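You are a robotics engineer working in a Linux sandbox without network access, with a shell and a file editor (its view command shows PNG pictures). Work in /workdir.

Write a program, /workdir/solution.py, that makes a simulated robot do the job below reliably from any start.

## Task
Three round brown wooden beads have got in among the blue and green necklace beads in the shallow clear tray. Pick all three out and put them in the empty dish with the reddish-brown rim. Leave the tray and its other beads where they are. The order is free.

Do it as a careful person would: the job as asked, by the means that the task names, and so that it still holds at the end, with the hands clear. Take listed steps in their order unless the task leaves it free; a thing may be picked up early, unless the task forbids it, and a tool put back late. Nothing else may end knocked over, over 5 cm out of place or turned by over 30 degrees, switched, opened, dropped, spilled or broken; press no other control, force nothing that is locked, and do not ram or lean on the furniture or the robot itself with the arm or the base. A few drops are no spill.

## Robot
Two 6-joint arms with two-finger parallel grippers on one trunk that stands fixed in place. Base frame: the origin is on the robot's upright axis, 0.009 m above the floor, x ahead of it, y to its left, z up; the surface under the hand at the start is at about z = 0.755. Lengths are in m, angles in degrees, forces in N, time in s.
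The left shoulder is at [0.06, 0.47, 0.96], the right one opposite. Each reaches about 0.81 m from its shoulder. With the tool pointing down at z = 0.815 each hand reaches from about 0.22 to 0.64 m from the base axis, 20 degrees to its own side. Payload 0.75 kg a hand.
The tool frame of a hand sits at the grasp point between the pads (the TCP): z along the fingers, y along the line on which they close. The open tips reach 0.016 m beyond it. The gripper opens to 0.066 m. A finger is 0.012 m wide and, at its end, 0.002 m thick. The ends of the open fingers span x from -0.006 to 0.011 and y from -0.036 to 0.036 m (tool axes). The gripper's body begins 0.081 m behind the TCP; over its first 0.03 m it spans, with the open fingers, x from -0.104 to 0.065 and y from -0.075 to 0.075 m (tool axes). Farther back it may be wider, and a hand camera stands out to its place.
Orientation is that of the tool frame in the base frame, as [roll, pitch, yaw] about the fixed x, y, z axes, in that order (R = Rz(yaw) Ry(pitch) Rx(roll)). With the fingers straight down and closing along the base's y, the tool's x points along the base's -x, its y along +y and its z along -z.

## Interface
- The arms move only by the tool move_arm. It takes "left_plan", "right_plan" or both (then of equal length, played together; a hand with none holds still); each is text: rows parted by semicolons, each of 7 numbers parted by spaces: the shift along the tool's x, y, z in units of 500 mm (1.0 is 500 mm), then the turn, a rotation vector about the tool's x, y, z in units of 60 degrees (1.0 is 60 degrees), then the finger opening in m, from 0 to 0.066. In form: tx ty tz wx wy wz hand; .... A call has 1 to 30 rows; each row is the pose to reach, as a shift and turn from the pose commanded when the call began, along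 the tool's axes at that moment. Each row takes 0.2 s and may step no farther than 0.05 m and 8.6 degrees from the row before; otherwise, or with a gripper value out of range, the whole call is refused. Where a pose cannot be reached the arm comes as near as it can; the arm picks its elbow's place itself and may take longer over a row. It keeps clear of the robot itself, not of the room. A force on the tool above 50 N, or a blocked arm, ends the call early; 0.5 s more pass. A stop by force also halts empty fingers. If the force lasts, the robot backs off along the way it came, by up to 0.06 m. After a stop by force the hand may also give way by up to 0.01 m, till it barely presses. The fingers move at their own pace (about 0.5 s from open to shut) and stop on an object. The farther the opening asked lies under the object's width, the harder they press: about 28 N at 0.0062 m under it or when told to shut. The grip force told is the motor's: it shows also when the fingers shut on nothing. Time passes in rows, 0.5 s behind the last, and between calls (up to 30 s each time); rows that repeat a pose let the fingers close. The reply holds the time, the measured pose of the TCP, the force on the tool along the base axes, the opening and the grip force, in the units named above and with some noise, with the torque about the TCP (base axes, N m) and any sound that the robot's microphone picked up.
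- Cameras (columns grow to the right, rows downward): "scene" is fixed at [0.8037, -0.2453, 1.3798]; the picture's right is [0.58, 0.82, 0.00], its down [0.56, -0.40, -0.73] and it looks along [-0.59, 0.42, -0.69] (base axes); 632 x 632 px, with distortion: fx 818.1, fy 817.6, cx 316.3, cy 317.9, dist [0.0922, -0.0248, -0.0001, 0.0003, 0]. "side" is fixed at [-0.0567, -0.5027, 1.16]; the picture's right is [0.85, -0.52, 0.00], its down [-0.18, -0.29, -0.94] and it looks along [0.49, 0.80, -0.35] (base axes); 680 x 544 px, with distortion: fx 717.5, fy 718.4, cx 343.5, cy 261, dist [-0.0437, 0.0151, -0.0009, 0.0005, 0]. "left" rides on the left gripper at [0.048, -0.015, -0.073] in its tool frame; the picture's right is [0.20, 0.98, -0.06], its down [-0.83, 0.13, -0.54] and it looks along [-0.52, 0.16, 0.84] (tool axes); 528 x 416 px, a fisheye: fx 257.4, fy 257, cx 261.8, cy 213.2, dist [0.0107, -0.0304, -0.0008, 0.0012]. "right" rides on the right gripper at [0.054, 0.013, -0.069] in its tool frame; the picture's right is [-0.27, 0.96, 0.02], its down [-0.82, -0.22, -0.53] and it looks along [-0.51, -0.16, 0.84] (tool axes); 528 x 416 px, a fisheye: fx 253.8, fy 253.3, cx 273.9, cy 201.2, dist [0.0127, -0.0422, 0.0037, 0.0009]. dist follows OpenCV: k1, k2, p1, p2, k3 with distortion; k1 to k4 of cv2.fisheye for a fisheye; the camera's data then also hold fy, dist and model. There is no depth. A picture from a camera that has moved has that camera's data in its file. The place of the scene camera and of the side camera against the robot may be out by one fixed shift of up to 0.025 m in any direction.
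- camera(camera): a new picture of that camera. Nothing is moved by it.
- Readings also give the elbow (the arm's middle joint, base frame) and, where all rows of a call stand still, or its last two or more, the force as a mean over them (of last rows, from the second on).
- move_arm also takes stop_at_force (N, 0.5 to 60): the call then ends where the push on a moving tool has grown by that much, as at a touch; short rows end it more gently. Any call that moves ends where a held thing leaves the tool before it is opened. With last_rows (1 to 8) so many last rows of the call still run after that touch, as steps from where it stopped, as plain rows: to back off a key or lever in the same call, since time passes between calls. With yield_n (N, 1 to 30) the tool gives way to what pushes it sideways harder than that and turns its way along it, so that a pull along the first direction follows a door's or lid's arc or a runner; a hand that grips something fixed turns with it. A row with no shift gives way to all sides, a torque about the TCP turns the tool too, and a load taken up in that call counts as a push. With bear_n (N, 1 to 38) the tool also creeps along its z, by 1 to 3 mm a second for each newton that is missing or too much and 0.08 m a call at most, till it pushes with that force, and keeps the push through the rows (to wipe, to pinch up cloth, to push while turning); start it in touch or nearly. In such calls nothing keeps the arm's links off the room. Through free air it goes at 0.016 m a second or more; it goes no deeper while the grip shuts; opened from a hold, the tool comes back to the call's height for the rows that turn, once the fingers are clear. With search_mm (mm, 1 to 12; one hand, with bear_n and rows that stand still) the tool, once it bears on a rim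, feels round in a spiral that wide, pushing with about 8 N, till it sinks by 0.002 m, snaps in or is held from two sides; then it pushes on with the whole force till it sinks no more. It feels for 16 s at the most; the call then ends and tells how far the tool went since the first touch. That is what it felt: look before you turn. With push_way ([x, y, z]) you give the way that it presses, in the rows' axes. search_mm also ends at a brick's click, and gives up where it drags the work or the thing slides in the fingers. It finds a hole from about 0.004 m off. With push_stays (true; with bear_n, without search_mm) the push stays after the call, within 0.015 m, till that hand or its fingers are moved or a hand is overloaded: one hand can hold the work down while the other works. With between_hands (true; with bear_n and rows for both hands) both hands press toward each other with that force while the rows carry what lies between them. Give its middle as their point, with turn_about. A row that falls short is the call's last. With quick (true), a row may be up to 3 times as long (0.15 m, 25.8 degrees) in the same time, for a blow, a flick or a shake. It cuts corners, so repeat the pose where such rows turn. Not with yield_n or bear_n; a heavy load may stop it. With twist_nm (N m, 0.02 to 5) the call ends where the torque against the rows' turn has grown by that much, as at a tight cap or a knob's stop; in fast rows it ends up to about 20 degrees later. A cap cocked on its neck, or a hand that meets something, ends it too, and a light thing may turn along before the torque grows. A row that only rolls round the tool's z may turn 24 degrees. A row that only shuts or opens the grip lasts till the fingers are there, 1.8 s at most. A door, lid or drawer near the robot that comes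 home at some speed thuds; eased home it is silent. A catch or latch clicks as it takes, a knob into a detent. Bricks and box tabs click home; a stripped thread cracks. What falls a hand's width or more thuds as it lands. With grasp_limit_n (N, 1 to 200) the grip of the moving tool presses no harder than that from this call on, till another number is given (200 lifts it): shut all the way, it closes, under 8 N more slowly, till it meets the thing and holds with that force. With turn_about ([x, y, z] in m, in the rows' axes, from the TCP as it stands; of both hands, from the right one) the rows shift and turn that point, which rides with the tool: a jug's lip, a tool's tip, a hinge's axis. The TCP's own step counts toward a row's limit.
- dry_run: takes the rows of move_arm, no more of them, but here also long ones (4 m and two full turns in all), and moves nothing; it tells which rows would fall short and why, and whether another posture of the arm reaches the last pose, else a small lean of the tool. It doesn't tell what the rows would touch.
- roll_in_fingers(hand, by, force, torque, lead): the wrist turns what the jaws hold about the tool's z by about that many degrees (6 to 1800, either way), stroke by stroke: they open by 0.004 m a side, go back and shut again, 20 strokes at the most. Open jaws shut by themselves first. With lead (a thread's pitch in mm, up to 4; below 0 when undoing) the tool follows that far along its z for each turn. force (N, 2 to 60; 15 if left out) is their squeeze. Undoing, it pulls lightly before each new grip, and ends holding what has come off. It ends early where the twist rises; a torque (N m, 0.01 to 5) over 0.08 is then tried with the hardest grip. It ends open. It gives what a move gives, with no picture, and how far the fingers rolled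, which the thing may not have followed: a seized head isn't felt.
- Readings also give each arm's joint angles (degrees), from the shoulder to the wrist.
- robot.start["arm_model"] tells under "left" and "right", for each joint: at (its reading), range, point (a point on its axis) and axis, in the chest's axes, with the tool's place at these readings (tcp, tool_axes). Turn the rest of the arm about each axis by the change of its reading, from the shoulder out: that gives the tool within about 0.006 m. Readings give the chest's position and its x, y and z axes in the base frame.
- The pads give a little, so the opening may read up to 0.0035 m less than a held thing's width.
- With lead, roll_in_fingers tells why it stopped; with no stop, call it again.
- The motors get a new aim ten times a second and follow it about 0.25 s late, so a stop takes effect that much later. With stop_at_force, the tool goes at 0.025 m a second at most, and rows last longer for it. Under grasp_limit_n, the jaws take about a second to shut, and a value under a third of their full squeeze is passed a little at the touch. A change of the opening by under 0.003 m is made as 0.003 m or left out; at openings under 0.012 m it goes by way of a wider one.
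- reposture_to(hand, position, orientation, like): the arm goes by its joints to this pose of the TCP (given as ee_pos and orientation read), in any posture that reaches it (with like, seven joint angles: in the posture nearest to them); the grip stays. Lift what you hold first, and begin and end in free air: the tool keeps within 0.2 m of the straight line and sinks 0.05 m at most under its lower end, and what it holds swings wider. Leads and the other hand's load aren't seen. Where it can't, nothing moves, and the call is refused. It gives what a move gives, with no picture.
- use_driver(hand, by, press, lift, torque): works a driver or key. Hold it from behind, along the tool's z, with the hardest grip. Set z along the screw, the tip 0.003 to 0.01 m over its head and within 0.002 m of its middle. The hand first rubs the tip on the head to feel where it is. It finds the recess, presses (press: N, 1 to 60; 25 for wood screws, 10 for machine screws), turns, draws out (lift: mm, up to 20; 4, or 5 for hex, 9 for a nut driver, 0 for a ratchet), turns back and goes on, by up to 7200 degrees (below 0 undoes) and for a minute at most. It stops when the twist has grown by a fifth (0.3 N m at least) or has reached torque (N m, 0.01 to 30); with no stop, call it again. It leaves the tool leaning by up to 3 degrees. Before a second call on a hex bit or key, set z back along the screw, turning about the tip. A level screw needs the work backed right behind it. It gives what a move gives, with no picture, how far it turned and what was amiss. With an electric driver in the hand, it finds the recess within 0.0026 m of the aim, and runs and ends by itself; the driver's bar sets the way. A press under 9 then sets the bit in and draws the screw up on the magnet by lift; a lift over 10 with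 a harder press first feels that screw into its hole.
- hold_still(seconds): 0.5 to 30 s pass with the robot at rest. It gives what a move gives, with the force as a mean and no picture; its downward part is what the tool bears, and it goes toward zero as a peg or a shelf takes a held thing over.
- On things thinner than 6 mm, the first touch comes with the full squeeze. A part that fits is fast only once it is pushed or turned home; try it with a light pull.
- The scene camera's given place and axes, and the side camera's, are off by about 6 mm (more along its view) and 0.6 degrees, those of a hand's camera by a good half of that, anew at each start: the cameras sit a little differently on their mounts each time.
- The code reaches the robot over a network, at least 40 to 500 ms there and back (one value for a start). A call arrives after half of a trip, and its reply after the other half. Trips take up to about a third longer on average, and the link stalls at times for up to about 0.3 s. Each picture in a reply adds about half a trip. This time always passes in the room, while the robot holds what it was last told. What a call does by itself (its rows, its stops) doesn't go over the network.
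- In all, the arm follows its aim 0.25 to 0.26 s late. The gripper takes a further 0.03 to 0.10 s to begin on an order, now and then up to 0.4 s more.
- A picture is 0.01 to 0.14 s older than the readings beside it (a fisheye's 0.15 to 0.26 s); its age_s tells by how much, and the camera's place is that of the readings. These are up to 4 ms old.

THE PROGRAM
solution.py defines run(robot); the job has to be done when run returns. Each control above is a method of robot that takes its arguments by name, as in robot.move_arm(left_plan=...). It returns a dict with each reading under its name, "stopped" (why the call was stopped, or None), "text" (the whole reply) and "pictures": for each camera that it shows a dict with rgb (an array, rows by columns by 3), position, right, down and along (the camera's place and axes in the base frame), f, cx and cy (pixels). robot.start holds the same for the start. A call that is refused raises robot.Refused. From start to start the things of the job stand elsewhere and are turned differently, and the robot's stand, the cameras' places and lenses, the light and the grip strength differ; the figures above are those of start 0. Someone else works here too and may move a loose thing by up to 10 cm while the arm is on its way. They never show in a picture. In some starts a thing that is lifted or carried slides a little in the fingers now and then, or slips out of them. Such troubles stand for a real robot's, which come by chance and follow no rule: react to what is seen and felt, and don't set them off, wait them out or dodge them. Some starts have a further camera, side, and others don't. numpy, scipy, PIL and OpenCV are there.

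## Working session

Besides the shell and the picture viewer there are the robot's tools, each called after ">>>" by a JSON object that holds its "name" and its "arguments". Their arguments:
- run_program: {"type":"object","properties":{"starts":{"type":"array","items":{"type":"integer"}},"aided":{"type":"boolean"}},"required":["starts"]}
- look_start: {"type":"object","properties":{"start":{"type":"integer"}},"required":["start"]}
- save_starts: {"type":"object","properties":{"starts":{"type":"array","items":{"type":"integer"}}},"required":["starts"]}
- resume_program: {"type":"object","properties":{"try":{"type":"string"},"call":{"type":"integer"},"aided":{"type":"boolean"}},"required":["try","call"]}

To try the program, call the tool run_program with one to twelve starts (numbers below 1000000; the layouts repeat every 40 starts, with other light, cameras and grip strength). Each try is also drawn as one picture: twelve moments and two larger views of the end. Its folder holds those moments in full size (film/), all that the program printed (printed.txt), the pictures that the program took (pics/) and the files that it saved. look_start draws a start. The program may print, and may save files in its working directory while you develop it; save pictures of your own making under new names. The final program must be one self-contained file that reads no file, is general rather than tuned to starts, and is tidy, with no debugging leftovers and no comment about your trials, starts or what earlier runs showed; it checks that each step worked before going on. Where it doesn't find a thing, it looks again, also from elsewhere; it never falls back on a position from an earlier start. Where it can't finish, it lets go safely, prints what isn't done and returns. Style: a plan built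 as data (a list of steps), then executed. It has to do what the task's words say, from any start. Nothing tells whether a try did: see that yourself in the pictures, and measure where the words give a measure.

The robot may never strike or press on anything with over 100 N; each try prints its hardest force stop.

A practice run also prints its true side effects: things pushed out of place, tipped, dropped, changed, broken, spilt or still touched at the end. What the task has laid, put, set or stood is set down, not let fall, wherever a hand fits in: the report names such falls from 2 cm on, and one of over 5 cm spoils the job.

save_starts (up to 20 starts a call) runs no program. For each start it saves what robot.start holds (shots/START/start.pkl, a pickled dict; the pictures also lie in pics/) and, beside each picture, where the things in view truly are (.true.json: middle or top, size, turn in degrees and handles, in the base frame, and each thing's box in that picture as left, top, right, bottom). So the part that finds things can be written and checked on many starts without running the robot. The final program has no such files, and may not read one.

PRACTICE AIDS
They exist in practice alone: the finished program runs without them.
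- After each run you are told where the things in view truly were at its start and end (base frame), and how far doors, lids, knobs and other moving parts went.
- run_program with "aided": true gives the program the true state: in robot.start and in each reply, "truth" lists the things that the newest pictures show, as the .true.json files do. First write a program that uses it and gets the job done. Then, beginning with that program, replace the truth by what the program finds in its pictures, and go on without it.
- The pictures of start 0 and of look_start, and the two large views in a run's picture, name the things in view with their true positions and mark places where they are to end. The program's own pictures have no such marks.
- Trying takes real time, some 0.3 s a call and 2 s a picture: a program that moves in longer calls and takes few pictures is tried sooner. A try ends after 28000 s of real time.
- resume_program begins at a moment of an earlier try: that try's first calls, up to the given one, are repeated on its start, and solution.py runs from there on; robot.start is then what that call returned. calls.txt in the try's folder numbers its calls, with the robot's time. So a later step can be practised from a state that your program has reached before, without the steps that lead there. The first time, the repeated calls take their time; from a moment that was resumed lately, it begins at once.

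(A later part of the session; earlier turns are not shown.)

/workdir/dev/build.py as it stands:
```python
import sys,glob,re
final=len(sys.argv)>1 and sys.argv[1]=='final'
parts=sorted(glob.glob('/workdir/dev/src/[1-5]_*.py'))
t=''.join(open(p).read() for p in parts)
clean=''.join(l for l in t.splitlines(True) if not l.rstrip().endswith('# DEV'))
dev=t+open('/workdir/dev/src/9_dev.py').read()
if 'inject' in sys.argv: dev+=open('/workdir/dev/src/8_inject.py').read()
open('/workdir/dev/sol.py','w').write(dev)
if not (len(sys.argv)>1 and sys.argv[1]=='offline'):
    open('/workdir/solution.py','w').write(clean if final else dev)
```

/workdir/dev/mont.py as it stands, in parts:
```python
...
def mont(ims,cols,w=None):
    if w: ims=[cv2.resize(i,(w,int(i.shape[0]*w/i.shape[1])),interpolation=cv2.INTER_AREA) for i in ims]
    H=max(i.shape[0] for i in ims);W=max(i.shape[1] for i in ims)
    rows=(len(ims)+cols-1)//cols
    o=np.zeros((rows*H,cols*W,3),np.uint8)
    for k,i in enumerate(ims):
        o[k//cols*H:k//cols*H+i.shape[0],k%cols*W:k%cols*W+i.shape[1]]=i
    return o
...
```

```bash
cd /workdir/dev; cat src/4_plan.py src/9_dev.py dbg.sh show.py jl.py; ls /workdir/runs | tail -30; cp /workdir/solution.py /workdir/dev/final_024.py; python build.py
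```

```text
# ---------------------------------------------------------------- room for the fingers

def balls(middles, radius):
    middles = np.reshape(middles, (-1, 3))
    return np.c_[middles, np.full(len(middles), radius)]


def wall_balls(rim):
    """Small balls that fill the wall under the points of a rim."""
    return balls([rim - depth * UP for depth in (0, 0.004, 0.008)], 0.0008)


def tray_rim(tray):
    return np.concatenate([np.linspace(a, b, 45) for a, b in zip(tray.corners, np.roll(tray.corners, 1, 0))])


def dish_rim(dish):
    return dish.middle + np.c_[circle(150) * dish.radius, np.zeros(150)]


def finger_room(places, axes, gaps, obstacles):
    """For each pose of the pinch point, the least distance from the obstacles (balls) to the wedges
    that the fingers sweep between the two gaps."""
    obstacles = obstacles[apart(obstacles, places.mean(0)) < 0.035 + np.ptp(places, axis=0).max()]
    if not len(obstacles):
        return np.ones(len(places))
    x, y, z = np.moveaxis((obstacles[:, :3] - places[:, None]) @ axes + PINCH, -1, 0)
    back = np.maximum(TIP_Z - z, 0)
    outside = np.stack([
        (np.abs(x - PINCH[0]) - np.ptp(TIP_X) / 2 - EDGE_SLOPE * back) / np.hypot(1, EDGE_SLOPE),
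        np.maximum(min(gaps) / 2 - np.abs(y),
                   (np.abs(y) - max(gaps) / 2 - TIP_THICKNESS - BACK_SLOPE * back) / np.hypot(1, BACK_SLOPE)),
        z - TIP_Z], -1)
    distances = length(np.maximum(outside, 0)) + np.minimum(outside.max(-1), 0)
    return (distances - obstacles[:, 3]).min(1)


# The bead's place, the tool's axes, the bead's offset from the pinch point along them, and the opening.
Grasp = namedtuple("Grasp", "cost bead axes offset opening")


def best_grasp(arm, bead, width, obstacles, failed):
    """The grasp of a bead that leaves the most room to the groups of obstacles and is unlike
    the grasps that failed, or None."""
    attitudes = np.mgrid[-28:57:4, -30:31:6, -120:121:10].reshape(3, -1).T * DEG
    axes = arm.axes(bead, attitudes)
    room = arm.hand_room(bead, axes, bead[2])
    awkwardness = attitudes ** 2 @ (0.35, 0.35, 0.015) + axes[:, 2, 1] ** 2 + risk(room / 8)
    for grasp in failed:
        if length(grasp.bead - bead) < width / 2:
            awkwardness += 0.2 + 0.5 * np.exp(-4 * ((axes - grasp.axes) ** 2).sum((1, 2)))
    able = np.isfinite(arm.strain(bead, axes) + arm.strain(bead - RUN_UP * axes[..., 2], axes)) & (room > 0)
    if not able.any():
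        return None
    awkwardness, axes = awkwardness[able], axes[able]
    grasps = []
    for across, deeper, margin in product((-0.002, 0, 0.002), (0, 0.0015), (0.0017, 0.0028, 0.004)):
        offset, opening = np.array([across, 0, -deeper]), width + 2 * margin
        places = bead - axes @ offset
        tips = np.array(list(product(TIP_X, (-opening / 2, opening / 2), [TIP_Z]))) - PINCH
        floor_room = places[:, 2] + (axes[:, 2] @ tips.T).min(1) - bead[2] + width / 2
        costs = awkwardness + 0.5 * risk(floor_room) + 2 * risk(margin) + 50 * abs(across) - 70 * deeper
        costs += np.maximum(arm.strain(places, axes), arm.strain(places - RUN_UP * axes[..., 2], axes))
        for group in obstacles:
            costs += risk(finger_room(places, axes, (width, opening), group))
        grasps.append(Grasp(costs.min(), bead, axes[costs.argmin()], offset, opening))
    return min(grasps, key=lambda grasp: grasp.cost)


def free_spot(arm, dish, others, width):
    """The pose that puts a bead on the dish's floor, or None. It is within easy reach, clear of
    the rim and of the beads already there, and leaves such spots for the beads still to come."""
    offsets = np.concatenate([circle(16) * dish.radius * share for share in (0.2, 0.33, 0.45)])
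    poses = list(filter(None, (arm.facing(dish.middle + [*offset, width / 2 - DISH_DEPTH]) for offset in offsets)))
    if not poses:
        return None
    spots, axes = map(np.array, zip(*poses))

    def crowding(obstacles):
        return risk(finger_room(spots, axes, (0, width + RELEASE), obstacles) / 3)

    costs = arm.strain(spots, axes) + 2 * crowding(wall_balls(dish_rim(dish))) + crowding(balls(others, width / 2))
    clashes = np.array([crowding(balls(spot, width / 2)) for spot in spots])
    orders = np.transpose(list(product(range(len(spots)), repeat=max(1, BEAD_COUNT - len(others)))))
    totals = costs[orders].sum(0) + sum(clashes[first, later] for first, later in combinations(orders, 2))
    return poses[orders[0, totals.argmin()]]


# ---------------------------------------------------------------- DEV
import pickle, time, traceback
np.set_printoptions(precision=4, suppress=True, linewidth=220)
DEV = dict(n=0, misses=[], calls=0)


def dev_miss(name, miss):
    DEV["misses"].append(f"{DEV['calls']} {name}: {str(miss)[:70]}")


def dev_grasp(job, grasps):
    g = job.grasp
    for x in grasps:
        if x: print("grasp cost %.2f" % x.cost, job.arm.attitude(Pose(x.bead, x.axes)) / DEG, x.offset * 1e3, "open %.1f" % (x.opening * 1e3))
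    p = (g.bead - g.axes @ g.offset)[None]
    others = balls([b for b in job.beads if length(b - g.bead) > 1e-6], job.width / 2)
    print("room", [round(float(finger_room(p, g.axes[None], (job.width, g.opening), o)[0]) * 1e3, 1) for o in [*job.obstacles, others]])
    cell, span, ims = 0.0004, 0.085, []
    mid = job.group + TRAY_RIM * UP
    def px(q): return tuple(int(round(v)) for v in (np.asarray(q)[:2] - mid[:2] + span) / cell)
    for v in job.views:
        im = np.clip(sample(v.rgb, v.map_pixels(mid, span, cell)) * 200, 0, 255).astype(np.uint8)[:, :, ::-1].copy()
        for c in job.tray.corners: cv2.circle(im, px(c), 3, (0, 0, 255), 1)
        for c in tray_rim(job.tray)[::5]: cv2.circle(im, px(c), 1, (0, 0, 255), -1)
        for b in job.obstacles[1]:
            cv2.circle(im, px(v.on_level(unit(b[:3] - v.place), mid[2])), int(b[3] / cell), (255, 0, 255), 1)
        for s in (-1, 1):
            a, b = [p[0] + g.axes @ (np.array([x, s * g.opening / 2, TIP_Z]) - PINCH) for x in TIP_X]
            cv2.line(im, px(a), px(b), (0, 160, 0), 2)
        ims.append(im[::-1])
    DEV["n"] += 1
    cv2.imwrite(f"survey{DEV['n']}.jpg", np.hstack(ims))


class Recorder:
    def __init__(self, robot):
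        self.robot, self.start, self.Refused, self.log = robot, robot.start, robot.Refused, [("start", None, robot.start)]
        self.time = 0

    def move_arm(self, **kw):
        r = self.robot.move_arm(**kw)
        self.log.append(("move", kw, r))
        self.time = r["time_s"]; DEV["calls"] = len(self.log) - 1
        extra = [l for l in r["text"].split("\n") if not l.startswith(("time_s", "left", "right", "chest", "stops so far"))]
        if extra or r["stopped"]:
            print("!! call", len(self.log) - 1, r["stopped"], extra)
            if not r["stopped"]: DEV["misses"].append(f"call {len(self.log) - 1}: {str(extra)[:100]}")
        return r

    def camera(self, **kw):
        r = self.robot.camera(**kw)
        self.log.append(("cam", kw, r))
        return r


real_run = run


def run(robot):
    import contextlib, io
    rec, out = Recorder(robot), io.StringIO()
    try:
        with contextlib.redirect_stdout(out):
            real_run(rec)
    except Exception:
        print(traceback.format_exc())
    open("debug.txt", "w").write(out.getvalue())
    print(out.getvalue().splitlines()[-1])
    pickle.dump(rec.log, open("log.pkl", "wb"))
    print("SUMMARY calls", len(rec.log), "time", rec.time, "cpu %.0f" % time.process_time(), DEV["misses"])
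#!/bin/bash
# condensed debug log
grep -v "^ring\|^ \[\|^sightings\|^nearby\|^in dish\|^== [clgs]" /workdir/runs/$1/debug.txt | sed 's/^ *sight \[[^]]*\] *//; s/^ *sight \[[^]]*\] *//; s/ att .*//; s/np.float64//g; s/Ring(middle=array//' | cut -c1-130 | awk '/  lower/{printf "%s ", $NF; next} /^standoff/{sub("standoff ",""); sub(" miss",""); gsub("  *"," "); printf "%s ", $0; next} {print}'
import pickle,sys
from sol import *
from mont import mont
run=sys.argv[1]; lo,hi=int(sys.argv[2]),int(sys.argv[3]); crop=len(sys.argv)>4
L=pickle.load(open(f'/workdir/runs/{run}/log.pkl','rb')); ims=[]
for i,(k,kw,r) in enumerate(L):
    if k=='cam' and lo<=i<=hi:
        p=r['pictures'][kw['camera']]; v=View(p); im=p['rgb'][:,:,::-1].copy(); z=2 if crop else 1
        im=cv2.resize(im,None,fx=z,fy=z,interpolation=cv2.INTER_CUBIC)
        for d in find_discs(v,.35):
            a=unit(np.cross(d.ray,UP));b=np.cross(d.ray,a)
            for q in v.pixels(d.ray+np.tan(d.angle)*circle(24)@np.array([a,b])): cv2.circle(im,tuple(np.int32(np.round(((q+.5)*z-.5)*8)).tolist()),6,(0,255,0) if d.support>.55 else (0,0,255),-1,cv2.LINE_AA,3)
        if crop and kw['camera'] in('left','right'): im=im[200:600,330:730].copy()
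        cv2.putText(im,str(i),(5,20),0,.6,(0,0,255),2); ims.append(im)
cv2.imwrite('/workdir/dev/a.png',mont(ims,4,None if crop else 440))
import pickle,types,sys
from sol import *
def joint_log(run):
    L=pickle.load(open(f'/workdir/runs/{run}/log.pkl','rb')); st=L[0][2]
    arms={h:Arm(types.SimpleNamespace(start=st),h) for h in ('left','right')}
    out=[]
    for i,(k,kw,r) in enumerate(L):
        if k=='move':
            h='left' if 'left_plan' in kw else 'right'; a=arms[h]
            rows=np.array([[float(v) for v in x.split()] for x in kw[h+'_plan'].split(';')]); a.aim=a.zero if isinstance(a.aim,Pose) else a.aim; o=a.forward(a.aim); aims=[]
            for row in rows:
                a.aim=a.inverse(Pose(o.place+o.axes@row[:3]*.5,o.axes@turn(row[3:6]*60*DEG)),a.aim); aims.append(a.aim)
            q=a.inverse(Pose(np.array(r[h+'_ee_pos']),Rotation.from_euler('xyz',r[h+'_orientation'],degrees=True).as_matrix()),np.radians(r[h+'_joint angles'])[JOINTS])
            out.append(dict(i=i,h=h,aims=np.array(aims),aim=a.aim,q=q,qc=None,gap=rows[-1,6],t=r['time_s'],f=np.array(r.get(h+'_mean force',r[h+'_contact_force'])),tq=np.array(r[h+'_ft_torque']),arm=a))
            if r['stopped']: a.aim=q
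        elif k=='cam' and out and kw['camera']==out[-1]['h']:
            a=arms[kw['camera']]; v=View(r['pictures'][kw['camera']]); ax=v.axes@a.told_mount.axes.T
            out[-1]['qc']=a.inverse(Pose(v.place-ax@a.told_mount.place,ax),out[-1]['q'])
    return out
if __name__=='__main__':
    np.set_printoptions(formatter={'float':lambda v:'%6.2f'%v},linewidth=250)
    o=joint_log(sys.argv[1]); lo,hi=int(sys.argv[2]),int(sys.argv[3])
    for p,c in zip(o,o[1:]):
        if not lo<=c['i']<=hi or p['h']!=c['h']: continue
        q0=p['q'] if p['qc'] is None else p['qc']; q1=c['q'] if c['qc'] is None else c['qc']
        print('%3d'%c['i'],'daim',(c['aim']-p['aim'])[:5]/DEG,'dq',(q1-q0)[:5]/DEG,'lead',(c['aim']-q1)/DEG,'creep',(q1-c['q'])[:5]/DEG)
014_start517281
014_start68012
014_start770125
014_start8808
014_start912346
018_start1009
018_start123456
018_start445566
018_start600011
018_start65
018_start770125
018_start871234
018_start98765
022_start0
022_start1
023_start19
023_start28
023_start3
024_start700002
024_start700004
024_start700007
024_start700008
024_start700014
024_start700018
024_start700024
024_start700028
024_start700030
024_start700032
024_start700035
024_start700038
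```

```bash
cd /workdir/dev; cat src/2_vision.py; ls /workdir/runs/024_start700004 /workdir/runs/024_start700004/film; cat /workdir/runs/024_start700004/printed.txt | head -30
```

```text
# ---------------------------------------------------------------- pictures

class View:
    """A picture with its camera. Colours are given relative to the bench top."""

    def __init__(self, picture):
        self.place = np.array(picture["position"], float)
        self.axes = orthonormal(np.array([picture[k] for k in ("right", "down", "along")], float).T)
        self.f = float(picture["f"])
        self.focal = np.array([self.f, picture.get("fy", self.f)])
        self.centre = np.array([picture["cx"], picture["cy"]], float)
        self.dist = np.array(picture.get("dist", np.zeros(5)), float)
        self.fisheye = picture.get("model") == "fisheye"
        rgb = np.asarray(picture["rgb"], np.float32)
        some = rgb[::4, ::4].reshape(-1, 3)
        light = some.mean(1)
        bench = some[(light > 0.5 * np.percentile(light, 95)) & (some.max(1) < 252)]
        self.rgb = rgb / (np.median(bench if len(bench) > 50 else some, axis=0) + 1)

    def at(self, pose):
        """The same picture with the camera at another pose."""
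        view = copy(self)
        view.place, view.axes = pose
        return view

    def _bent(self, angle):
        return angle * np.polyval([*self.dist[3::-1], 1], angle * angle)

    def ray(self, pixel):
        """Direction in which a pixel looks."""
        xy = (np.asarray(pixel, float) - self.centre) / self.focal
        if self.fisheye:
            r = max(length(xy), 1e-9)
            angles = np.linspace(0, 1.3, 700)
            angle = np.interp(r, np.maximum.accumulate(self._bent(angles)), angles)
            return self.axes @ np.r_[xy * np.sin(angle) / r, np.cos(angle)]
        xy = cv2.undistortPoints(xy.reshape(1, 1, 2), np.eye(3), self.dist).ravel()
        return self.axes @ unit(np.r_[xy, 1])

    def pixels(self, rays):
        """Pixels that look in the given directions."""
        x, y, z = np.moveaxis(np.asarray(rays, float) @ self.axes, -1, 0)
        if self.fisheye:
            r = np.maximum(np.hypot(x, y), 1e-12)
            angle = np.arctan2(r, z)
            gain = np.where(angle < 1.3, self._bent(angle), 10 * angle) / r
            u, v = x * gain, y * gain
        else:
            z = np.maximum(z, 1e-6)
            x, y = np.clip(x / z, -1, 1), np.clip(y / z, -1, 1)
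            k1, k2, p1, p2, k3 = self.dist
            r2 = x * x + y * y
            gain = 1 + r2 * (k1 + r2 * (k2 + r2 * k3))
            u = x * gain + 2 * p1 * x * y + p2 * (r2 + 2 * x * x)
            v = y * gain + 2 * p2 * x * y + p1 * (r2 + 2 * y * y)
        return np.stack([u, v], -1) * self.focal + self.centre

    def on_level(self, ray, height):
        return self.place + ray * (height - self.place[2]) / min(ray[2], -1e-3)

    def map_pixels(self, middle, span, cell):
        """Pixels of a level square grid around a point; rows go along y, columns along x."""
        steps = np.arange(-round(span / cell), round(span / cell) + 1) * cell
        x, y = np.meshgrid(steps, steps)
        return self.pixels(middle + np.stack([x, y, 0 * x], -1) - self.place)


def take_view(robot, camera):
    return View(robot.camera(camera=camera)["pictures"][camera])


def sample(image, pixels):
    pixels = np.asarray(pixels, np.float32)
    grid = pixels.reshape(-1, pixels.shape[-2], 2)
    values = cv2.remap(image, grid[..., 0], grid[..., 1], cv2.INTER_LINEAR)
    return values.reshape(pixels.shape[:-1] + image.shape[2:])


def log_colours(view):
    return np.moveaxis(np.log(cv2.GaussianBlur(view.rgb, (0, 0), 0.7) + 0.05), -1, 0)


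# A round brown patch: direction, half angle, share of its outline seen, and whether it stands free.
Disc = namedtuple("Disc", "ray angle support free")


def fit_disc(view, brown, ray, radius):
    """Refine a disc on its outline; gives direction, radius in pixels and support, or None."""
    spokes = circle(48)
    for spread in (0.6, 0.25):
        across = cross_axes(ray) / view.f
        low, high = radius * (1 - 0.6 * spread) - 0.5, radius * (1 + spread) + 1
        steps = np.arange(low - 2.5, high + 2.5, 0.25)
        pixels = view.pixels(ray + (spokes[:, None] * steps[:, None]) @ across)
        colour, tint = sample(view.rgb, pixels), sample(brown, pixels)
        slope = length(ndimage.gaussian_filter1d(colour, 2, axis=1, order=1))[:, 8:-8]
        inner, outer = tint[:, :-16], tint[:, 16:]
        edge = slope >= ndimage.maximum_filter1d(slope, 5, axis=1)
        edge &= (inner > 0.25) & (colour[:, 16:].mean(2) > 0.3)
        edge[:, [0, -1]] = False
        strength = edge * slope * np.clip(inner - outer - 0.08, 0, 0.3)
        outline = (spokes * steps[8:-8][strength.argmax(1), None])[strength.max(1) > 5e-4]
        found = best_circle(outline, low, high, 0.35 + 0.025 * radius)
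        if found is None:
            return None
        middle, radius, on = found
        ray = unit(ray + middle @ across)
    face = ray + (spokes[:, None] * radius * np.array([[0.25], [0.5], [0.7]])) @ across
    if (sample(brown, view.pixels(face)) > 0.27).mean() < 0.45:
        return None
    return ray, radius, on.sum() / len(spokes)


def find_discs(view, support):
    """All round brown patches of a bead's possible size in the picture."""
    smallest, largest = 3.5, 34.0
    r, g, b = log_colours(view)
    brown = np.minimum(r - b, 3.5 * np.minimum(r - g, g - b))
    mask = brown > 0.3
    holes = ndimage.label(~mask)[0]
    mask |= (np.bincount(holes.ravel()) < 90)[holes]
    depth = cv2.distanceTransform(mask.astype(np.uint8), cv2.DIST_L2, 5)
    peaks = (depth >= ndimage.maximum_filter(depth, 5)) & (depth > 0.55 * smallest) & (depth < largest)
    rows, columns = np.nonzero(peaks)
    discs, tried = [], []
    for i in np.argsort(-depth[rows, columns])[:600]:
        pixel, size = np.array([columns[i], rows[i]], float), float(depth[rows[i], columns[i]])
        if any(np.hypot(*(pixel - other)) < reach for other, reach in tried):
            continue
        tried.append((pixel, size))
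        found = fit_disc(view, brown, view.ray(pixel), max(size, smallest))
        if found is None:
            continue
        ray, radius, share = found
        if share < support or not smallest <= radius <= largest:
            continue
        if all(length(ray - disc.ray) > 0.6 * disc.angle for disc in discs):
            cores = ndimage.label(depth > min(0.5 * radius, 0.9 * size))[0]
            free = (cores == cores[rows[i], columns[i]]).sum() < 4.5 * radius ** 2
            discs.append(Disc(ray, np.arctan(radius / view.f), share, free))
            tried.append((view.pixels(ray), 0.9 * radius))
    return discs


def disc_on_level(view, disc, height):
    """Place and width of a disc if its middle lies at the given height."""
    place = view.on_level(disc.ray, height)
    return place, 2 * np.sin(disc.angle) * length(place - view.place)


def beads_in(view, height, width, support):
    """Place and disc of each brown patch that has a wooden bead's size at that height."""
    found = [(*disc_on_level(view, disc, height), disc) for disc in find_discs(view, support)]
    return [(place, disc) for place, size, disc in found if 0.8 < size / width < 1.22]


def trace_bead(view, place, width):
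    """A bead's place, corrected across the line of sight by its dark outline, or None.
    Unlike the search by colour, this also works in the hand's shadow."""
    cell, half, spokes = 0.00025, 70, circle(48)
    across = cross_axes(place - view.place) * cell
    grid = np.mgrid[-half:half + 1, -half:half + 1].T
    patch = np.log(sample(view.rgb, view.pixels(place - view.place + grid @ across)) + 0.1)
    slopes = np.dstack(np.gradient(cv2.GaussianBlur(patch[..., 1:].mean(2), (0, 0), 1.5))[::-1])

    def rises(middles, radii):
        """How much lighter it gets straight outward, for each middle, radius and spoke."""
        slope = sample(slopes, half + middles[..., None, None, :] + radii[:, None, None] * spokes)
        return (slope * spokes).sum(-1) - np.abs((slope * spokes[:, ::-1] * [1, -1]).sum(-1))

    middles, radii = np.mgrid[-20:21, -20:21].reshape(2, -1).T, width / 2 / cell + np.arange(-3, 4)
    scores = np.sqrt(np.maximum(rises(middles, radii), 0.01)).sum(-1)
    i, j = np.unravel_index(scores.argmax(), scores.shape)
    bulges = np.arange(-4, 4.1, 0.25)
    rise = rises(middles[i], radii[j] + bulges)
    bulge = bulges[rise.argmax(0)]
    clear = (rise.max(0) > 0.03) & (np.abs(bulge) < bulges[-1])
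    red, _, blue = np.median(sample(patch, half + middles[i] + 0.45 * radii[j] * spokes), axis=0)
    if clear.mean() < 0.5 or red - blue < 0.04:
        return None
    x, y = spokes.T
    terms, weights = np.c_[x, y, x * x, y * y, x * y], clear * np.minimum(rise.max(0) / 0.08, 1)
    fit = least_squares(lambda p: np.r_[weights * (terms @ p - bulge), 0.5 * p[2:]], np.zeros(5), loss="soft_l1").x
    return place + (middles[i] + fit[:2]) @ across


def in_workspace(places):
    places = np.asarray(places)
    return (places[..., 0] > 0.15) & (places[..., 0] < 1.0) & (np.abs(places[..., 1]) < 0.9)


Group = namedtuple("Group", "middle score")


def find_bead_groups(views, heights, ignored):
    """Groups of beads at any of the heights, scored by how well the cameras agree on them.
    For each view, ignored lists the rings within which nothing counts."""
    seen = [(i, view, disc) for i, (view, rings) in enumerate(zip(views, ignored))
            for disc in find_discs(view, 0.5) if disc.free
            if all(apart(view.on_level(disc.ray, ring.middle[2]), ring.middle) > ring.radius for ring in rings)]
    if not seen:
        return []
    camera = np.array([i for i, _, _ in seen])
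    support = np.array([disc.support for _, _, disc in seen])
    groups = []
    for height in heights:
        places, widths = map(np.array, zip(*[disc_on_level(v, d, height) for _, v, d in seen]))
        weights = support * in_workspace(places) * np.exp(-0.5 * (np.log(widths / BEAD_WIDTH) / 0.15) ** 2)
        for seed in places[weights > 0.3]:
            near = (apart(places, seed) < 0.09) & (weights > 0.2)
            parts = [near & (camera == i) for i in np.unique(camera[near])]
            middles = np.array([places[part].mean(0) for part in parts])
            votes = np.array([np.sort(weights[part])[-BEAD_COUNT:].sum() for part in parts])
            middle = votes @ middles / votes.sum()
            groups.append(Group(middle, votes @ np.exp(-0.5 * (apart(middles, middle) / 0.03) ** 2)))
    return groups


# The dish's rim: middle, radius and the share of it that was seen.
Ring = namedtuple("Ring", "middle radius score")


def find_ring(view, middle, span, cell, radii=DISH_RADII):
    """Best reddish ring with a pale inside, in the level plane through middle."""
    r, g, b = log_colours(view)
    red = np.clip((r - g - 0.06) / 0.12, 0, 1) * (r > np.log(0.38)) * (r - b > 0.8 * (r - g))
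    flat = sample(red.astype(np.float32), view.map_pixels(middle, span + radii[1], cell))
    flat = cv2.morphologyEx(flat, cv2.MORPH_TOPHAT, np.ones((int(0.014 / cell) | 1,) * 2, np.uint8))
    half = int(radii[1] / cell) + 4
    distance = np.hypot(*np.mgrid[-half:half + 1, -half:half + 1]) * cell

    def band(radius):
        weights = np.exp(-0.5 * ((distance - radius) / (0.0003 + 0.5 * cell)) ** 2)
        return (weights / weights.sum()).astype(np.float32)

    best = Ring(middle, radii[0], 0.0)
    for radius in np.arange(radii[0], radii[1], 0.6 * cell):
        scores = cv2.filter2D(flat, -1, band(radius) - band(radius - 0.004 - cell),
                              borderType=cv2.BORDER_CONSTANT)
        _, score, _, at = cv2.minMaxLoc(scores)
        if score > best.score:
            best = Ring(middle + np.r_[(np.array(at) - len(flat) // 2) * cell, 0], radius, score)
    return best


def bare_bench(view):
    """Mask of the pixels well away from the black fingers and the wooden beads."""
    r, g, b = log_colours(view)
    hidden = ((g < np.log(0.45)) | (r - b > 0.3)).astype(np.uint8)
    hidden = cv2.morphologyEx(hidden, cv2.MORPH_OPEN, np.ones((9, 9), np.uint8))
    return 1 - cv2.dilate(hidden, np.ones((7, 7), np.uint8)).astype(np.float32)


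def blend(views, feature, middle, span, cell):
    """Mean over the views of a feature image, mapped onto a level grid."""
    total, count = 0, 0.3
    for view in views:
        pixels = view.map_pixels(middle, span, cell)
        seen = sample(bare_bench(view), pixels)
        total, count = total + seen * sample(feature(view), pixels), count + seen
    return total / count


def thin_lines(view):
    """Strength of the fine dark or bright lines by which a clear rim shows."""
    grey = np.log(cv2.GaussianBlur(view.rgb.mean(2), (0, 0), 0.6) + 0.05)
    smooth = cv2.medianBlur(cv2.medianBlur(grey, 5), 5)
    return np.clip((smooth - grey) / 0.07, 0, 1) + 0.4 * np.clip((grey - smooth) / 0.05, 0, 1)


def blueness(view):
    r, g, b = log_colours(view)
    tint = np.clip(((g + b) / 2 - r) * 300 + 128, 0, 255).astype(np.uint8)
    return np.clip((tint.astype(np.float32) - cv2.medianBlur(tint, 61)) / 40, -0.2, 1)


Tray = namedtuple("Tray", "corners score")


def find_tray(views, middle, bead_width):
    """Best rectangle of thin lines around middle, in the level plane through it."""
    cell = 0.0008
    lines = cv2.GaussianBlur(blend(views, thin_lines, middle, 0.105, cell), (0, 0), 0.8)
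    lines -= cv2.GaussianBlur(lines, (0, 0), 5)
    mid = len(lines) // 2
    lengths, widths = (np.arange(int(low * bead_width / cell), int(high * bead_width / cell) + 1)
                       for low, high in (TRAY_LENGTHS, TRAY_WIDTHS))

    def side_pairs(image, extent, distances):
        along = np.sqrt(np.maximum(cv2.blur(image, (int(extent), 1)), 0))
        return np.stack([np.roll(along, d // 2, 0) + np.roll(along, d // 2 - d, 0) for d in distances])

    def best_at(degrees):
        matrix = cv2.getRotationMatrix2D((mid, mid), float(degrees), 1)
        image = cv2.warpAffine(lines, matrix, lines.shape)
        long_sides = side_pairs(image, lengths[0], widths)
        short_sides = side_pairs(image.T.copy(), widths[0], lengths).transpose(0, 2, 1)
        top, left = mid - widths[0] // 2, mid - lengths[0] // 2
        scores = (long_sides.max(0) + short_sides.max(0))[top:-top, left:-left]
        row, column = np.add(np.unravel_index(scores.argmax(), scores.shape), (top, left))
        size = np.array([lengths[short_sides[:, row, column].argmax()],
                         widths[long_sides[:, row, column].argmax()]])
        corners = [column, row] - size // 2 + size * np.array([[0, 0], [1, 0], [1, 1], [0, 1]])
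        corners = middle + np.c_[(corners - mid) @ matrix[:, :2] * cell, np.zeros(4)]
        return Tray(corners, scores.max() / 4)

    rough = max(np.arange(0, 180, 2.0), key=lambda degrees: best_at(degrees).score)
    return max((best_at(rough + step) for step in np.arange(-1.5, 2, 0.5)), key=lambda tray: tray.score)


def find_small_beads(views, middle):
    """The blue and green beads on the floor through middle, as rows of x, y, z and radius."""
    cell = 0.0005
    tint = blend(views, blueness, middle + 0.0035 * UP, 0.07, cell)
    depth = cv2.distanceTransform((cv2.GaussianBlur(tint, (0, 0), 1.2) > 0.33).astype(np.uint8),
                                  cv2.DIST_L2, 5) * cell
    spheres = []
    while depth.max() > 0.0015 and len(spheres) < 40:
        _, radius, _, at = cv2.minMaxLoc(depth)
        radius = float(np.clip(radius, 0.0028, 0.005))
        spheres.append([*(middle[:2] + (np.array(at) - len(depth) // 2) * cell), middle[2] + radius, radius])
        cv2.circle(depth, at, round(1.4 * radius / cell), 0, -1)
    return np.reshape(spheres, (-1, 4))


def finger_outline(gap, side):
    """Points and tangents of a fingertip's outline as the hand camera sees it, in the tool frame."""
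    back = np.linspace(0.002, 0.028, 10)
    edges = [((TIP_X[1], TIP_THICKNESS), (BACK_EDGE_SLOPE, BACK_SLOPE, -1), back, 1),
             ((TIP_X[0], 0), (1, 0, 0), np.linspace(0.0012, np.ptp(TIP_X) - 0.0012, 6), 1),
             ((TIP_X[0], 0), (-EDGE_SLOPE, FACE_SLOPE, -1), back, -1)]
    points = [[x, y + gap / 2, TIP_Z] + np.outer(steps, way) for (x, y), way, steps, _ in edges]
    tangents = [np.tile(way, (len(steps), 1)) * sense * side for _, way, steps, sense in edges]
    return np.concatenate(points) * [1, side, 1], np.concatenate(tangents) * [1, side, 1]


def fit_fingers(view, gap):
    """Shift and turn of a hand camera (given in the tool frame) that fit its fingertips, or None."""
    def project(points, change):
        return view.pixels((points - view.place - change[:3]) @ turn(change[3:]))

    def misses(change):
        return np.concatenate([((project(points, change) - found) * normals).sum(1)
                               for points, found, normals in edges])

    grey = view.rgb.mean(2)
    capped = np.minimum(grey, 0.7)
    shifts = np.mgrid[-42:43:1.5, -42:43:1.5].reshape(2, -1).T[:, None]
    steps = np.arange(-5, 5.1, 0.1)
    change, leeway = np.zeros(6), np.array([0.003] * 3 + [0.3 * DEG] * 3)
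    for round_ in range(3):
        edges = []
        for side in (-1, 1):
            points, tangents = finger_outline(gap, side)
            pixels = project(points, change)
            normals = unit(project(points + 1e-4 * tangents, change) - pixels)[:, ::-1] * [1, -1]
            if round_ == 0:
                contrast = (sample(capped, pixels + shifts + 2 * normals)
                            - sample(capped, pixels + shifts - 2 * normals))
                pixels = pixels + shifts[contrast.mean(1).argmax()]
            profiles = sample(grey, pixels[:, None] + normals[:, None] * steps[:, None])
            rise = ndimage.gaussian_filter1d(profiles, 7, axis=1, order=1)
            clear = profiles[:, -1] - profiles[:, 0] > 0.3
            if clear.sum() < 15:
                return None
            found = pixels + normals * steps[rise.argmax(1), None]
            edges.append((points[clear], found[clear], normals[clear]))
        change = least_squares(lambda c: np.r_[misses(c) / 0.3, c / leeway], change,
                               loss="soft_l1", f_scale=2, x_scale=leeway).x
    return change if np.percentile(np.abs(misses(change)), 80) < 0.7 else None


/workdir/runs/024_start700004:
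calls.txt
film
film.png
pics
printed.txt
solution.py

/workdir/runs/024_start700004/film:
00_0s.png
01_28s.png
02_72s.png
03_96s.png
04_126s.png
05_179s.png
06_226s.png
07_312s.png
08_388s.png
09_490s.png
10_676s.png
11_714s.png
lower: the dish's floor is not where it should be
lower: the dish's floor is not where it should be
lower: the dish's floor is not where it should be
lower: the dish's floor is not where it should be
lower: the dish's floor is not where it should be
lower: the dish's floor is not where it should be
lower: the dish's floor is not where it should be
lower: the dish's floor is not where it should be
lower: the dish's floor is not where it should be
lower: the dish's floor is not where it should be
lower: the dish's floor is not where it should be
lower: the dish's floor is not where it should be
lower: the dish's floor is not where it should be
lower: the dish's floor is not where it should be
lower: the dish's floor is not where it should be
lower: the dish's floor is not where it should be
Not done: 1 of the wooden beads are not in the dish.
```

>>> {"name": "run_program", "arguments": {"starts": [700004,700032], "aided": true}}

```text
start 700004: the program ran to its end; ended at 272 s after 153 calls; force stops 0; side effects: none; picture: runs/025_start700004/film.png
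truly, at the start (base frame, m): wooden bead middle [0.667, 0.123, 0.796], turned 11.0 degrees; sorting dish top [0.458, -0.067, 0.789], turned 42.0 degrees; wooden bead middle [0.651, 0.081, 0.796], turned 130.0 degrees; wooden bead middle [0.632, 0.097, 0.796], turned 130.0 degrees; bead tray middle [0.656, 0.099, 0.793], turned 147.0 degrees; sorting dish middle [0.458, -0.067, 0.798], turned 42.0 degrees; large pearl bead middle [0.564, 0.26, 0.795], turned 0.0 degrees; large pearl bead middle [0.572, 0.269, 0.795], turned 74.0 degrees; large pearl bead middle [0.568, 0.282, 0.795], turned -37.0 degrees; pearl dish middle [0.578, 0.272, 0.798], turned -111.0 degrees; large pearl bead middle [0.588, 0.255, 0.795], turned 148.0 degrees; large pearl bead middle [0.585, 0.267, 0.795], turned -175.0 degrees; large pearl bead middle [0.581, 0.28, 0.795], turned -138.0 degrees; large pearl bead middle [0.576, 0.292, 0.795], turned 0.0 degrees; large pearl bead middle [0.598, 0.265, 0.795], turned -74.0 degrees; large pearl bead middle [0.593, 0.277, 0.795], turned -37.0 degrees
truly, at the end (base frame, m): wooden bead middle [0.455, -0.061, 0.798], turned -93.0 degrees; sorting dish top [0.46, -0.07, 0.789], turned 42.0 degrees; wooden bead middle [0.484, -0.07, 0.798], turned 147.0 degrees; wooden bead middle [0.459, -0.097, 0.798], turned 145.0 degrees; bead tray middle [0.66, 0.096, 0.793], turned 147.0 degrees; power key of the scale middle [0.564, 0.52, 0.805], slid to -0.0 (shut 0.0, open 0.002); tare key of the scale middle [0.62, 0.467, 0.805], slid to -0.0 (shut 0.0, open 0.002)
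truly, parts that move: power key of the scale slides from 0 (shut) to 2 (open) mm: -0 at the start, -0 to -0 on the way, -0 at the end; tare key of the scale slides from 0 (shut) to 2 (open) mm: -0 at the start, -0 to -0 on the way, -0 at the end
Done: all three wooden beads lie in the dish.
SUMMARY calls 154 time 271.9 cpu 16 []

start 700032: the program ran to its end; ended at 285 s after 157 calls; force stops 0; side effects: none; picture: runs/025_start700032/film.png
truly, at the start (base frame, m): wooden bead middle [0.688, 0.213, 0.783], turned 179.0 degrees; sorting dish top [0.524, -0.128, 0.777], turned 166.0 degrees; wooden bead middle [0.708, 0.174, 0.783], turned -178.0 degrees; wooden bead middle [0.671, 0.157, 0.783], turned -73.0 degrees; bead tray middle [0.698, 0.189, 0.781], turned -164.0 degrees; sorting dish middle [0.524, -0.128, 0.786], turned 166.0 degrees; large pearl bead middle [0.583, 0.274, 0.783], turned -8.0 degrees; large pearl bead middle [0.593, 0.282, 0.783], turned 66.0 degrees; large pearl bead middle [0.59, 0.294, 0.783], turned -45.0 degrees; large pearl bead middle [0.605, 0.265, 0.783], turned 140.0 degrees; pearl dish middle [0.598, 0.283, 0.786], turned -119.0 degrees; large pearl bead middle [0.604, 0.278, 0.783], turned 177.0 degrees; large pearl bead middle [0.602, 0.29, 0.783], turned -146.0 degrees; large pearl bead middle [0.599, 0.302, 0.783], turned -8.0 degrees; large pearl bead middle [0.616, 0.273, 0.783], turned -82.0 degrees; large pearl bead middle [0.614, 0.286, 0.783], turned -45.0 degrees
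truly, at the end (base frame, m): wooden bead middle [0.484, -0.109, 0.786], turned -167.0 degrees; sorting dish top [0.513, -0.101, 0.777], turned 159.0 degrees; wooden bead middle [0.508, -0.064, 0.786], turned -171.0 degrees; wooden bead middle [0.514, -0.081, 0.786], turned -85.0 degrees; bead tray middle [0.699, 0.19, 0.781], turned -165.0 degrees; power key of the scale middle [0.517, 0.515, 0.793], slid to -0.0 (shut 0.0, open 0.002); tare key of the scale middle [0.538, 0.444, 0.793], slid to -0.0 (shut 0.0, open 0.002); bead scale middle [0.574, 0.493, 0.785], turned -74.0 degrees
truly, parts that move: power key of the scale slides from 0 (shut) to 2 (open) mm: -0 at the start, -0 to -0 on the way, -0 at the end; tare key of the scale slides from 0 (shut) to 2 (open) mm: -0 at the start, -0 to -0 on the way, -0 at the end
Done: all three wooden beads lie in the dish.
SUMMARY calls 158 time 284.8 cpu 16 []
```

View /workdir/runs/024_start700004/film.png

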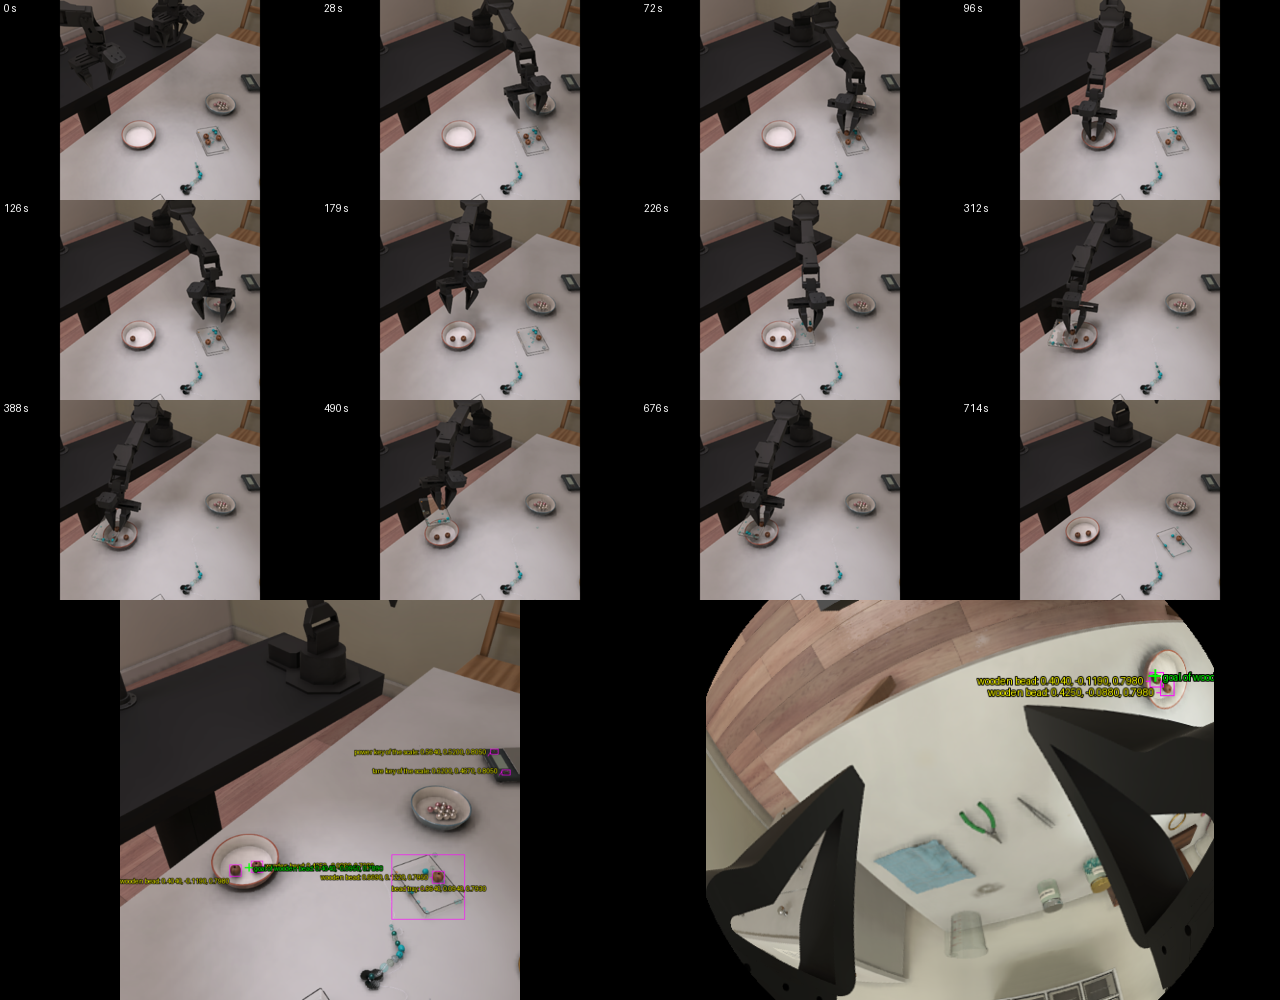

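```bash
cd /workdir/runs/024_start700004; ls pics | wc -l; ls pics | head -100 | tr '\n' ' '; sed -n 105,150p calls.txt | cut -c1-160; cd /workdir/dev; ./dbg.sh 025_start700004
```

```text
194
000_left.json 000_left.png 000_right.json 000_right.png 000_scene.json 000_scene.png 000_side.json 000_side.png 006_left.json 006_left.png 008_left.json 008_left.png 010_left.json 010_left.png 013_left.json 013_left.png 015_left.json 015_left.png 018_left.json 018_left.png 020_left.json 020_left.png 023_left.json 023_left.png 025_left.json 025_left.png 028_left.json 028_left.png 030_left.json 030_left.png 033_left.json 033_left.png 035_left.json 035_left.png 038_left.json 038_left.png 040_left.json 040_left.png 042_left.json 042_left.png 045_left.json 045_left.png 047_left.json 047_left.png 049_left.json 049_left.png 060_left.json 060_left.png 074_left.json 074_left.png 077_left.json 077_left.png 079_left.json 079_left.png 082_left.json 082_left.png 084_left.json 084_left.png 087_left.json 087_left.png 089_left.json 089_left.png 091_left.json 091_left.png 094_left.json 094_left.png 096_left.json 096_left.png 098_left.json 098_left.png 100_left.json 100_left.png 110_left.json 110_left.png 124_left.json 124_left.png 127_left.json 127_left.png 129_left.json 129_left.png 131_left.json 131_left.png 134_left.json 134_left.png 136_left.json 136_left.png 138_left.json 138_left.png 141_left.json 141_left.png 143_left.json 143_left.png 145_left.json 145_left.png 147_left.json 147_left.png 149_left.json 149_left.png 160_left.json 160_left.png 105 183.7 s camera
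106 187.4 s move_arm
107 187.5 s camera
108 191.2 s move_arm
109 191.3 s camera
110 195.0 s move_arm
111 195.1 s camera
112 199.9 s move_arm
113 200.0 s camera
114 201.6 s move_arm
115 201.6 s camera
116 203.3 s move_arm
117 203.3 s camera
118 205.0 s move_arm
119 205.0 s camera
120 206.6 s move_arm
121 206.7 s camera
122 208.3 s move_arm
123 208.4 s camera
124 214.2 s move_arm
125 216.2 s move_arm
126 218.1 s move_arm
127 220.8 s move_arm
128 223.4 s move_arm
129 225.9 s move_arm
130 228.5 s move_arm
131 231.1 s move_arm
132 231.1 s camera
133 234.2 s move_arm
134 234.2 s camera
135 236.6 s move_arm
136 236.7 s camera
137 238.8 s move_arm
138 240.3 s move_arm
139 241.9 s move_arm
140 243.5 s move_arm
141 245.0 s move_arm
142 246.6 s move_arm
143 248.2 s move_arm
144 249.7 s move_arm
145 250.5 s move_arm
146 252.3 s move_arm
147 255.1 s move_arm
148 255.1 s camera
149 260.7 s move_arm
150 260.8 s camera
group [0.6312 0.0951 0.804 ] dish ([ 0.452, -0.068,  0.819]), radius=(0.05959999999999999), score=0.8209795951843262)
arm left [(0.713), (0.834)]
finger fits [[-1.5998  2.116   3.5197  0.561  -2.5355 -1.7084]
fit [[0.6405 0.0985 0.7963]
== inspect the dish 17
dish [ 0.4676 -0.0664  0.8084] scatter 0.00
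fit [[0.6397 0.0988 0.7966]
tray score 0.59 small 13
grasp cost 0.77 [ 28. -12.  40.] [2. 0. 0.] open 24.9
grasp cost 1.66 [36.  0. 20.] [2. 0. 0.] open 22.7
grasp cost 4.40 [ 32.  18. -90.] [2. 0. 0.] open 22.7
room [2.6, 2.8, 3.4]
0.03 [-2.8 3. -1.7] 0.03 [ 0.2 -1.9 0. ] 0.015 [-0.6 -0.2 -0.7] 0.007 [-0.2 0.6 0.1] 0.0 [0.6 0.5 0.4] gap 18.9
spot [  0.     -26.6415 -11.3747] [32. -0. -0.]
9.5 7.5 4.2 3.4 3.4 dish [ 0.4672 -0.0664  0.81  ] scatter 0.02
fit [[0.6603 0.0824 0.797 ]
tray score 0.57 small 14
grasp cost 1.08 [ 36. -12.  40.] [0. 0. 0.] open 25.1
grasp cost 4.63 [ 32.  12. -90.] [2. 0. 0.] open 22.9
room [2.5, 3.5, 1000.0]
0.03 [0.7 0.5 0.2] 0.015 [-2.6 2.2 0.2] 0.015 [ 0.2 -0.8 -0.4] 0.007 [-0.7 -0.3 0.3] 0.0 [ 0.5 -0.2 0.4] gap 19.1
spot [ 26.408    0.     -11.2502] [30.  0. -0.]
8.9 5.8 3.6 2.1 2.0 2.0 dish [ 0.4678 -0.0672  0.8108] scatter 0.13
fit [[0.6771 0.124  0.7966]] w 19.55 [ 0.3357 -0.1291  0.2523 -1.3578 -2.4391  4.0417] [-0.3733 -0.0518 -0.0258] scatter 0.10
tray score 0.57 small 14
grasp cost 4.65 [ 32.   6. -90.] [0. 0. 0.] open 22.9
room [0.9, -1.3, 1000.0]
0.03 [0.4 2.9 1.9] 0.015 [-1.1 -3.9 -0.9] 0.015 [-0. 0.8 0.4] 0.007 [ 0.3 -1.4 -0.4] 0.0 [0.9 0.6 1.6] 0.0 [0.6 0.8 1.3] gap 19.6
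spot [ -8.294    8.294  -11.2269] [24.  0.  0.]
10.8 8.3 4.4 2.5 2.6 2.6 dish [ 0.4693 -0.0687  0.8092] scatter 0.04
== withdraw 150
Done: all three wooden beads lie in the dish.
```

```bash
cd /workdir/dev; cat mont.py; python - <<'E'
import cv2,numpy as np
from mont import mont
ims=[]
for n in (134,136,138,141,143,145,147,149,160):
    im=cv2.imread(f'/workdir/runs/024_start700004/pics/{n}_left.png')
    im=cv2.resize(im[90:330,140:400],None,fx=2,fy=2,interpolation=cv2.INTER_CUBIC)
    cv2.putText(im,str(n),(5,20),0,.6,(0,0,255),2); ims.append(im)
cv2.imwrite('a.png',mont(ims,3,None))
E
```

```text
import pickle,sys,cv2,numpy as np
def mont(ims,cols,w=None):
    if w: ims=[cv2.resize(i,(w,int(i.shape[0]*w/i.shape[1])),interpolation=cv2.INTER_AREA) for i in ims]
    H=max(i.shape[0] for i in ims);W=max(i.shape[1] for i in ims)
    rows=(len(ims)+cols-1)//cols
    o=np.zeros((rows*H,cols*W,3),np.uint8)
    for k,i in enumerate(ims):
        o[k//cols*H:k//cols*H+i.shape[0],k%cols*W:k%cols*W+i.shape[1]]=i
    return o
if __name__=='__main__':
    cam=sys.argv[1];a,b=int(sys.argv[2]),int(sys.argv[3])
    ims=[]
    for s in range(a,b):
        p=pickle.load(open(f'shots/{s}/start.pkl','rb'))['pictures']
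        if cam not in p: continue
        im=p[cam]['rgb'][:,:,::-1].copy()
        cv2.putText(im,str(s),(10,30),0,1,(0,255,255),2)
        ims.append(im)
    cv2.imwrite(sys.argv[4],mont(ims,4,480))
```

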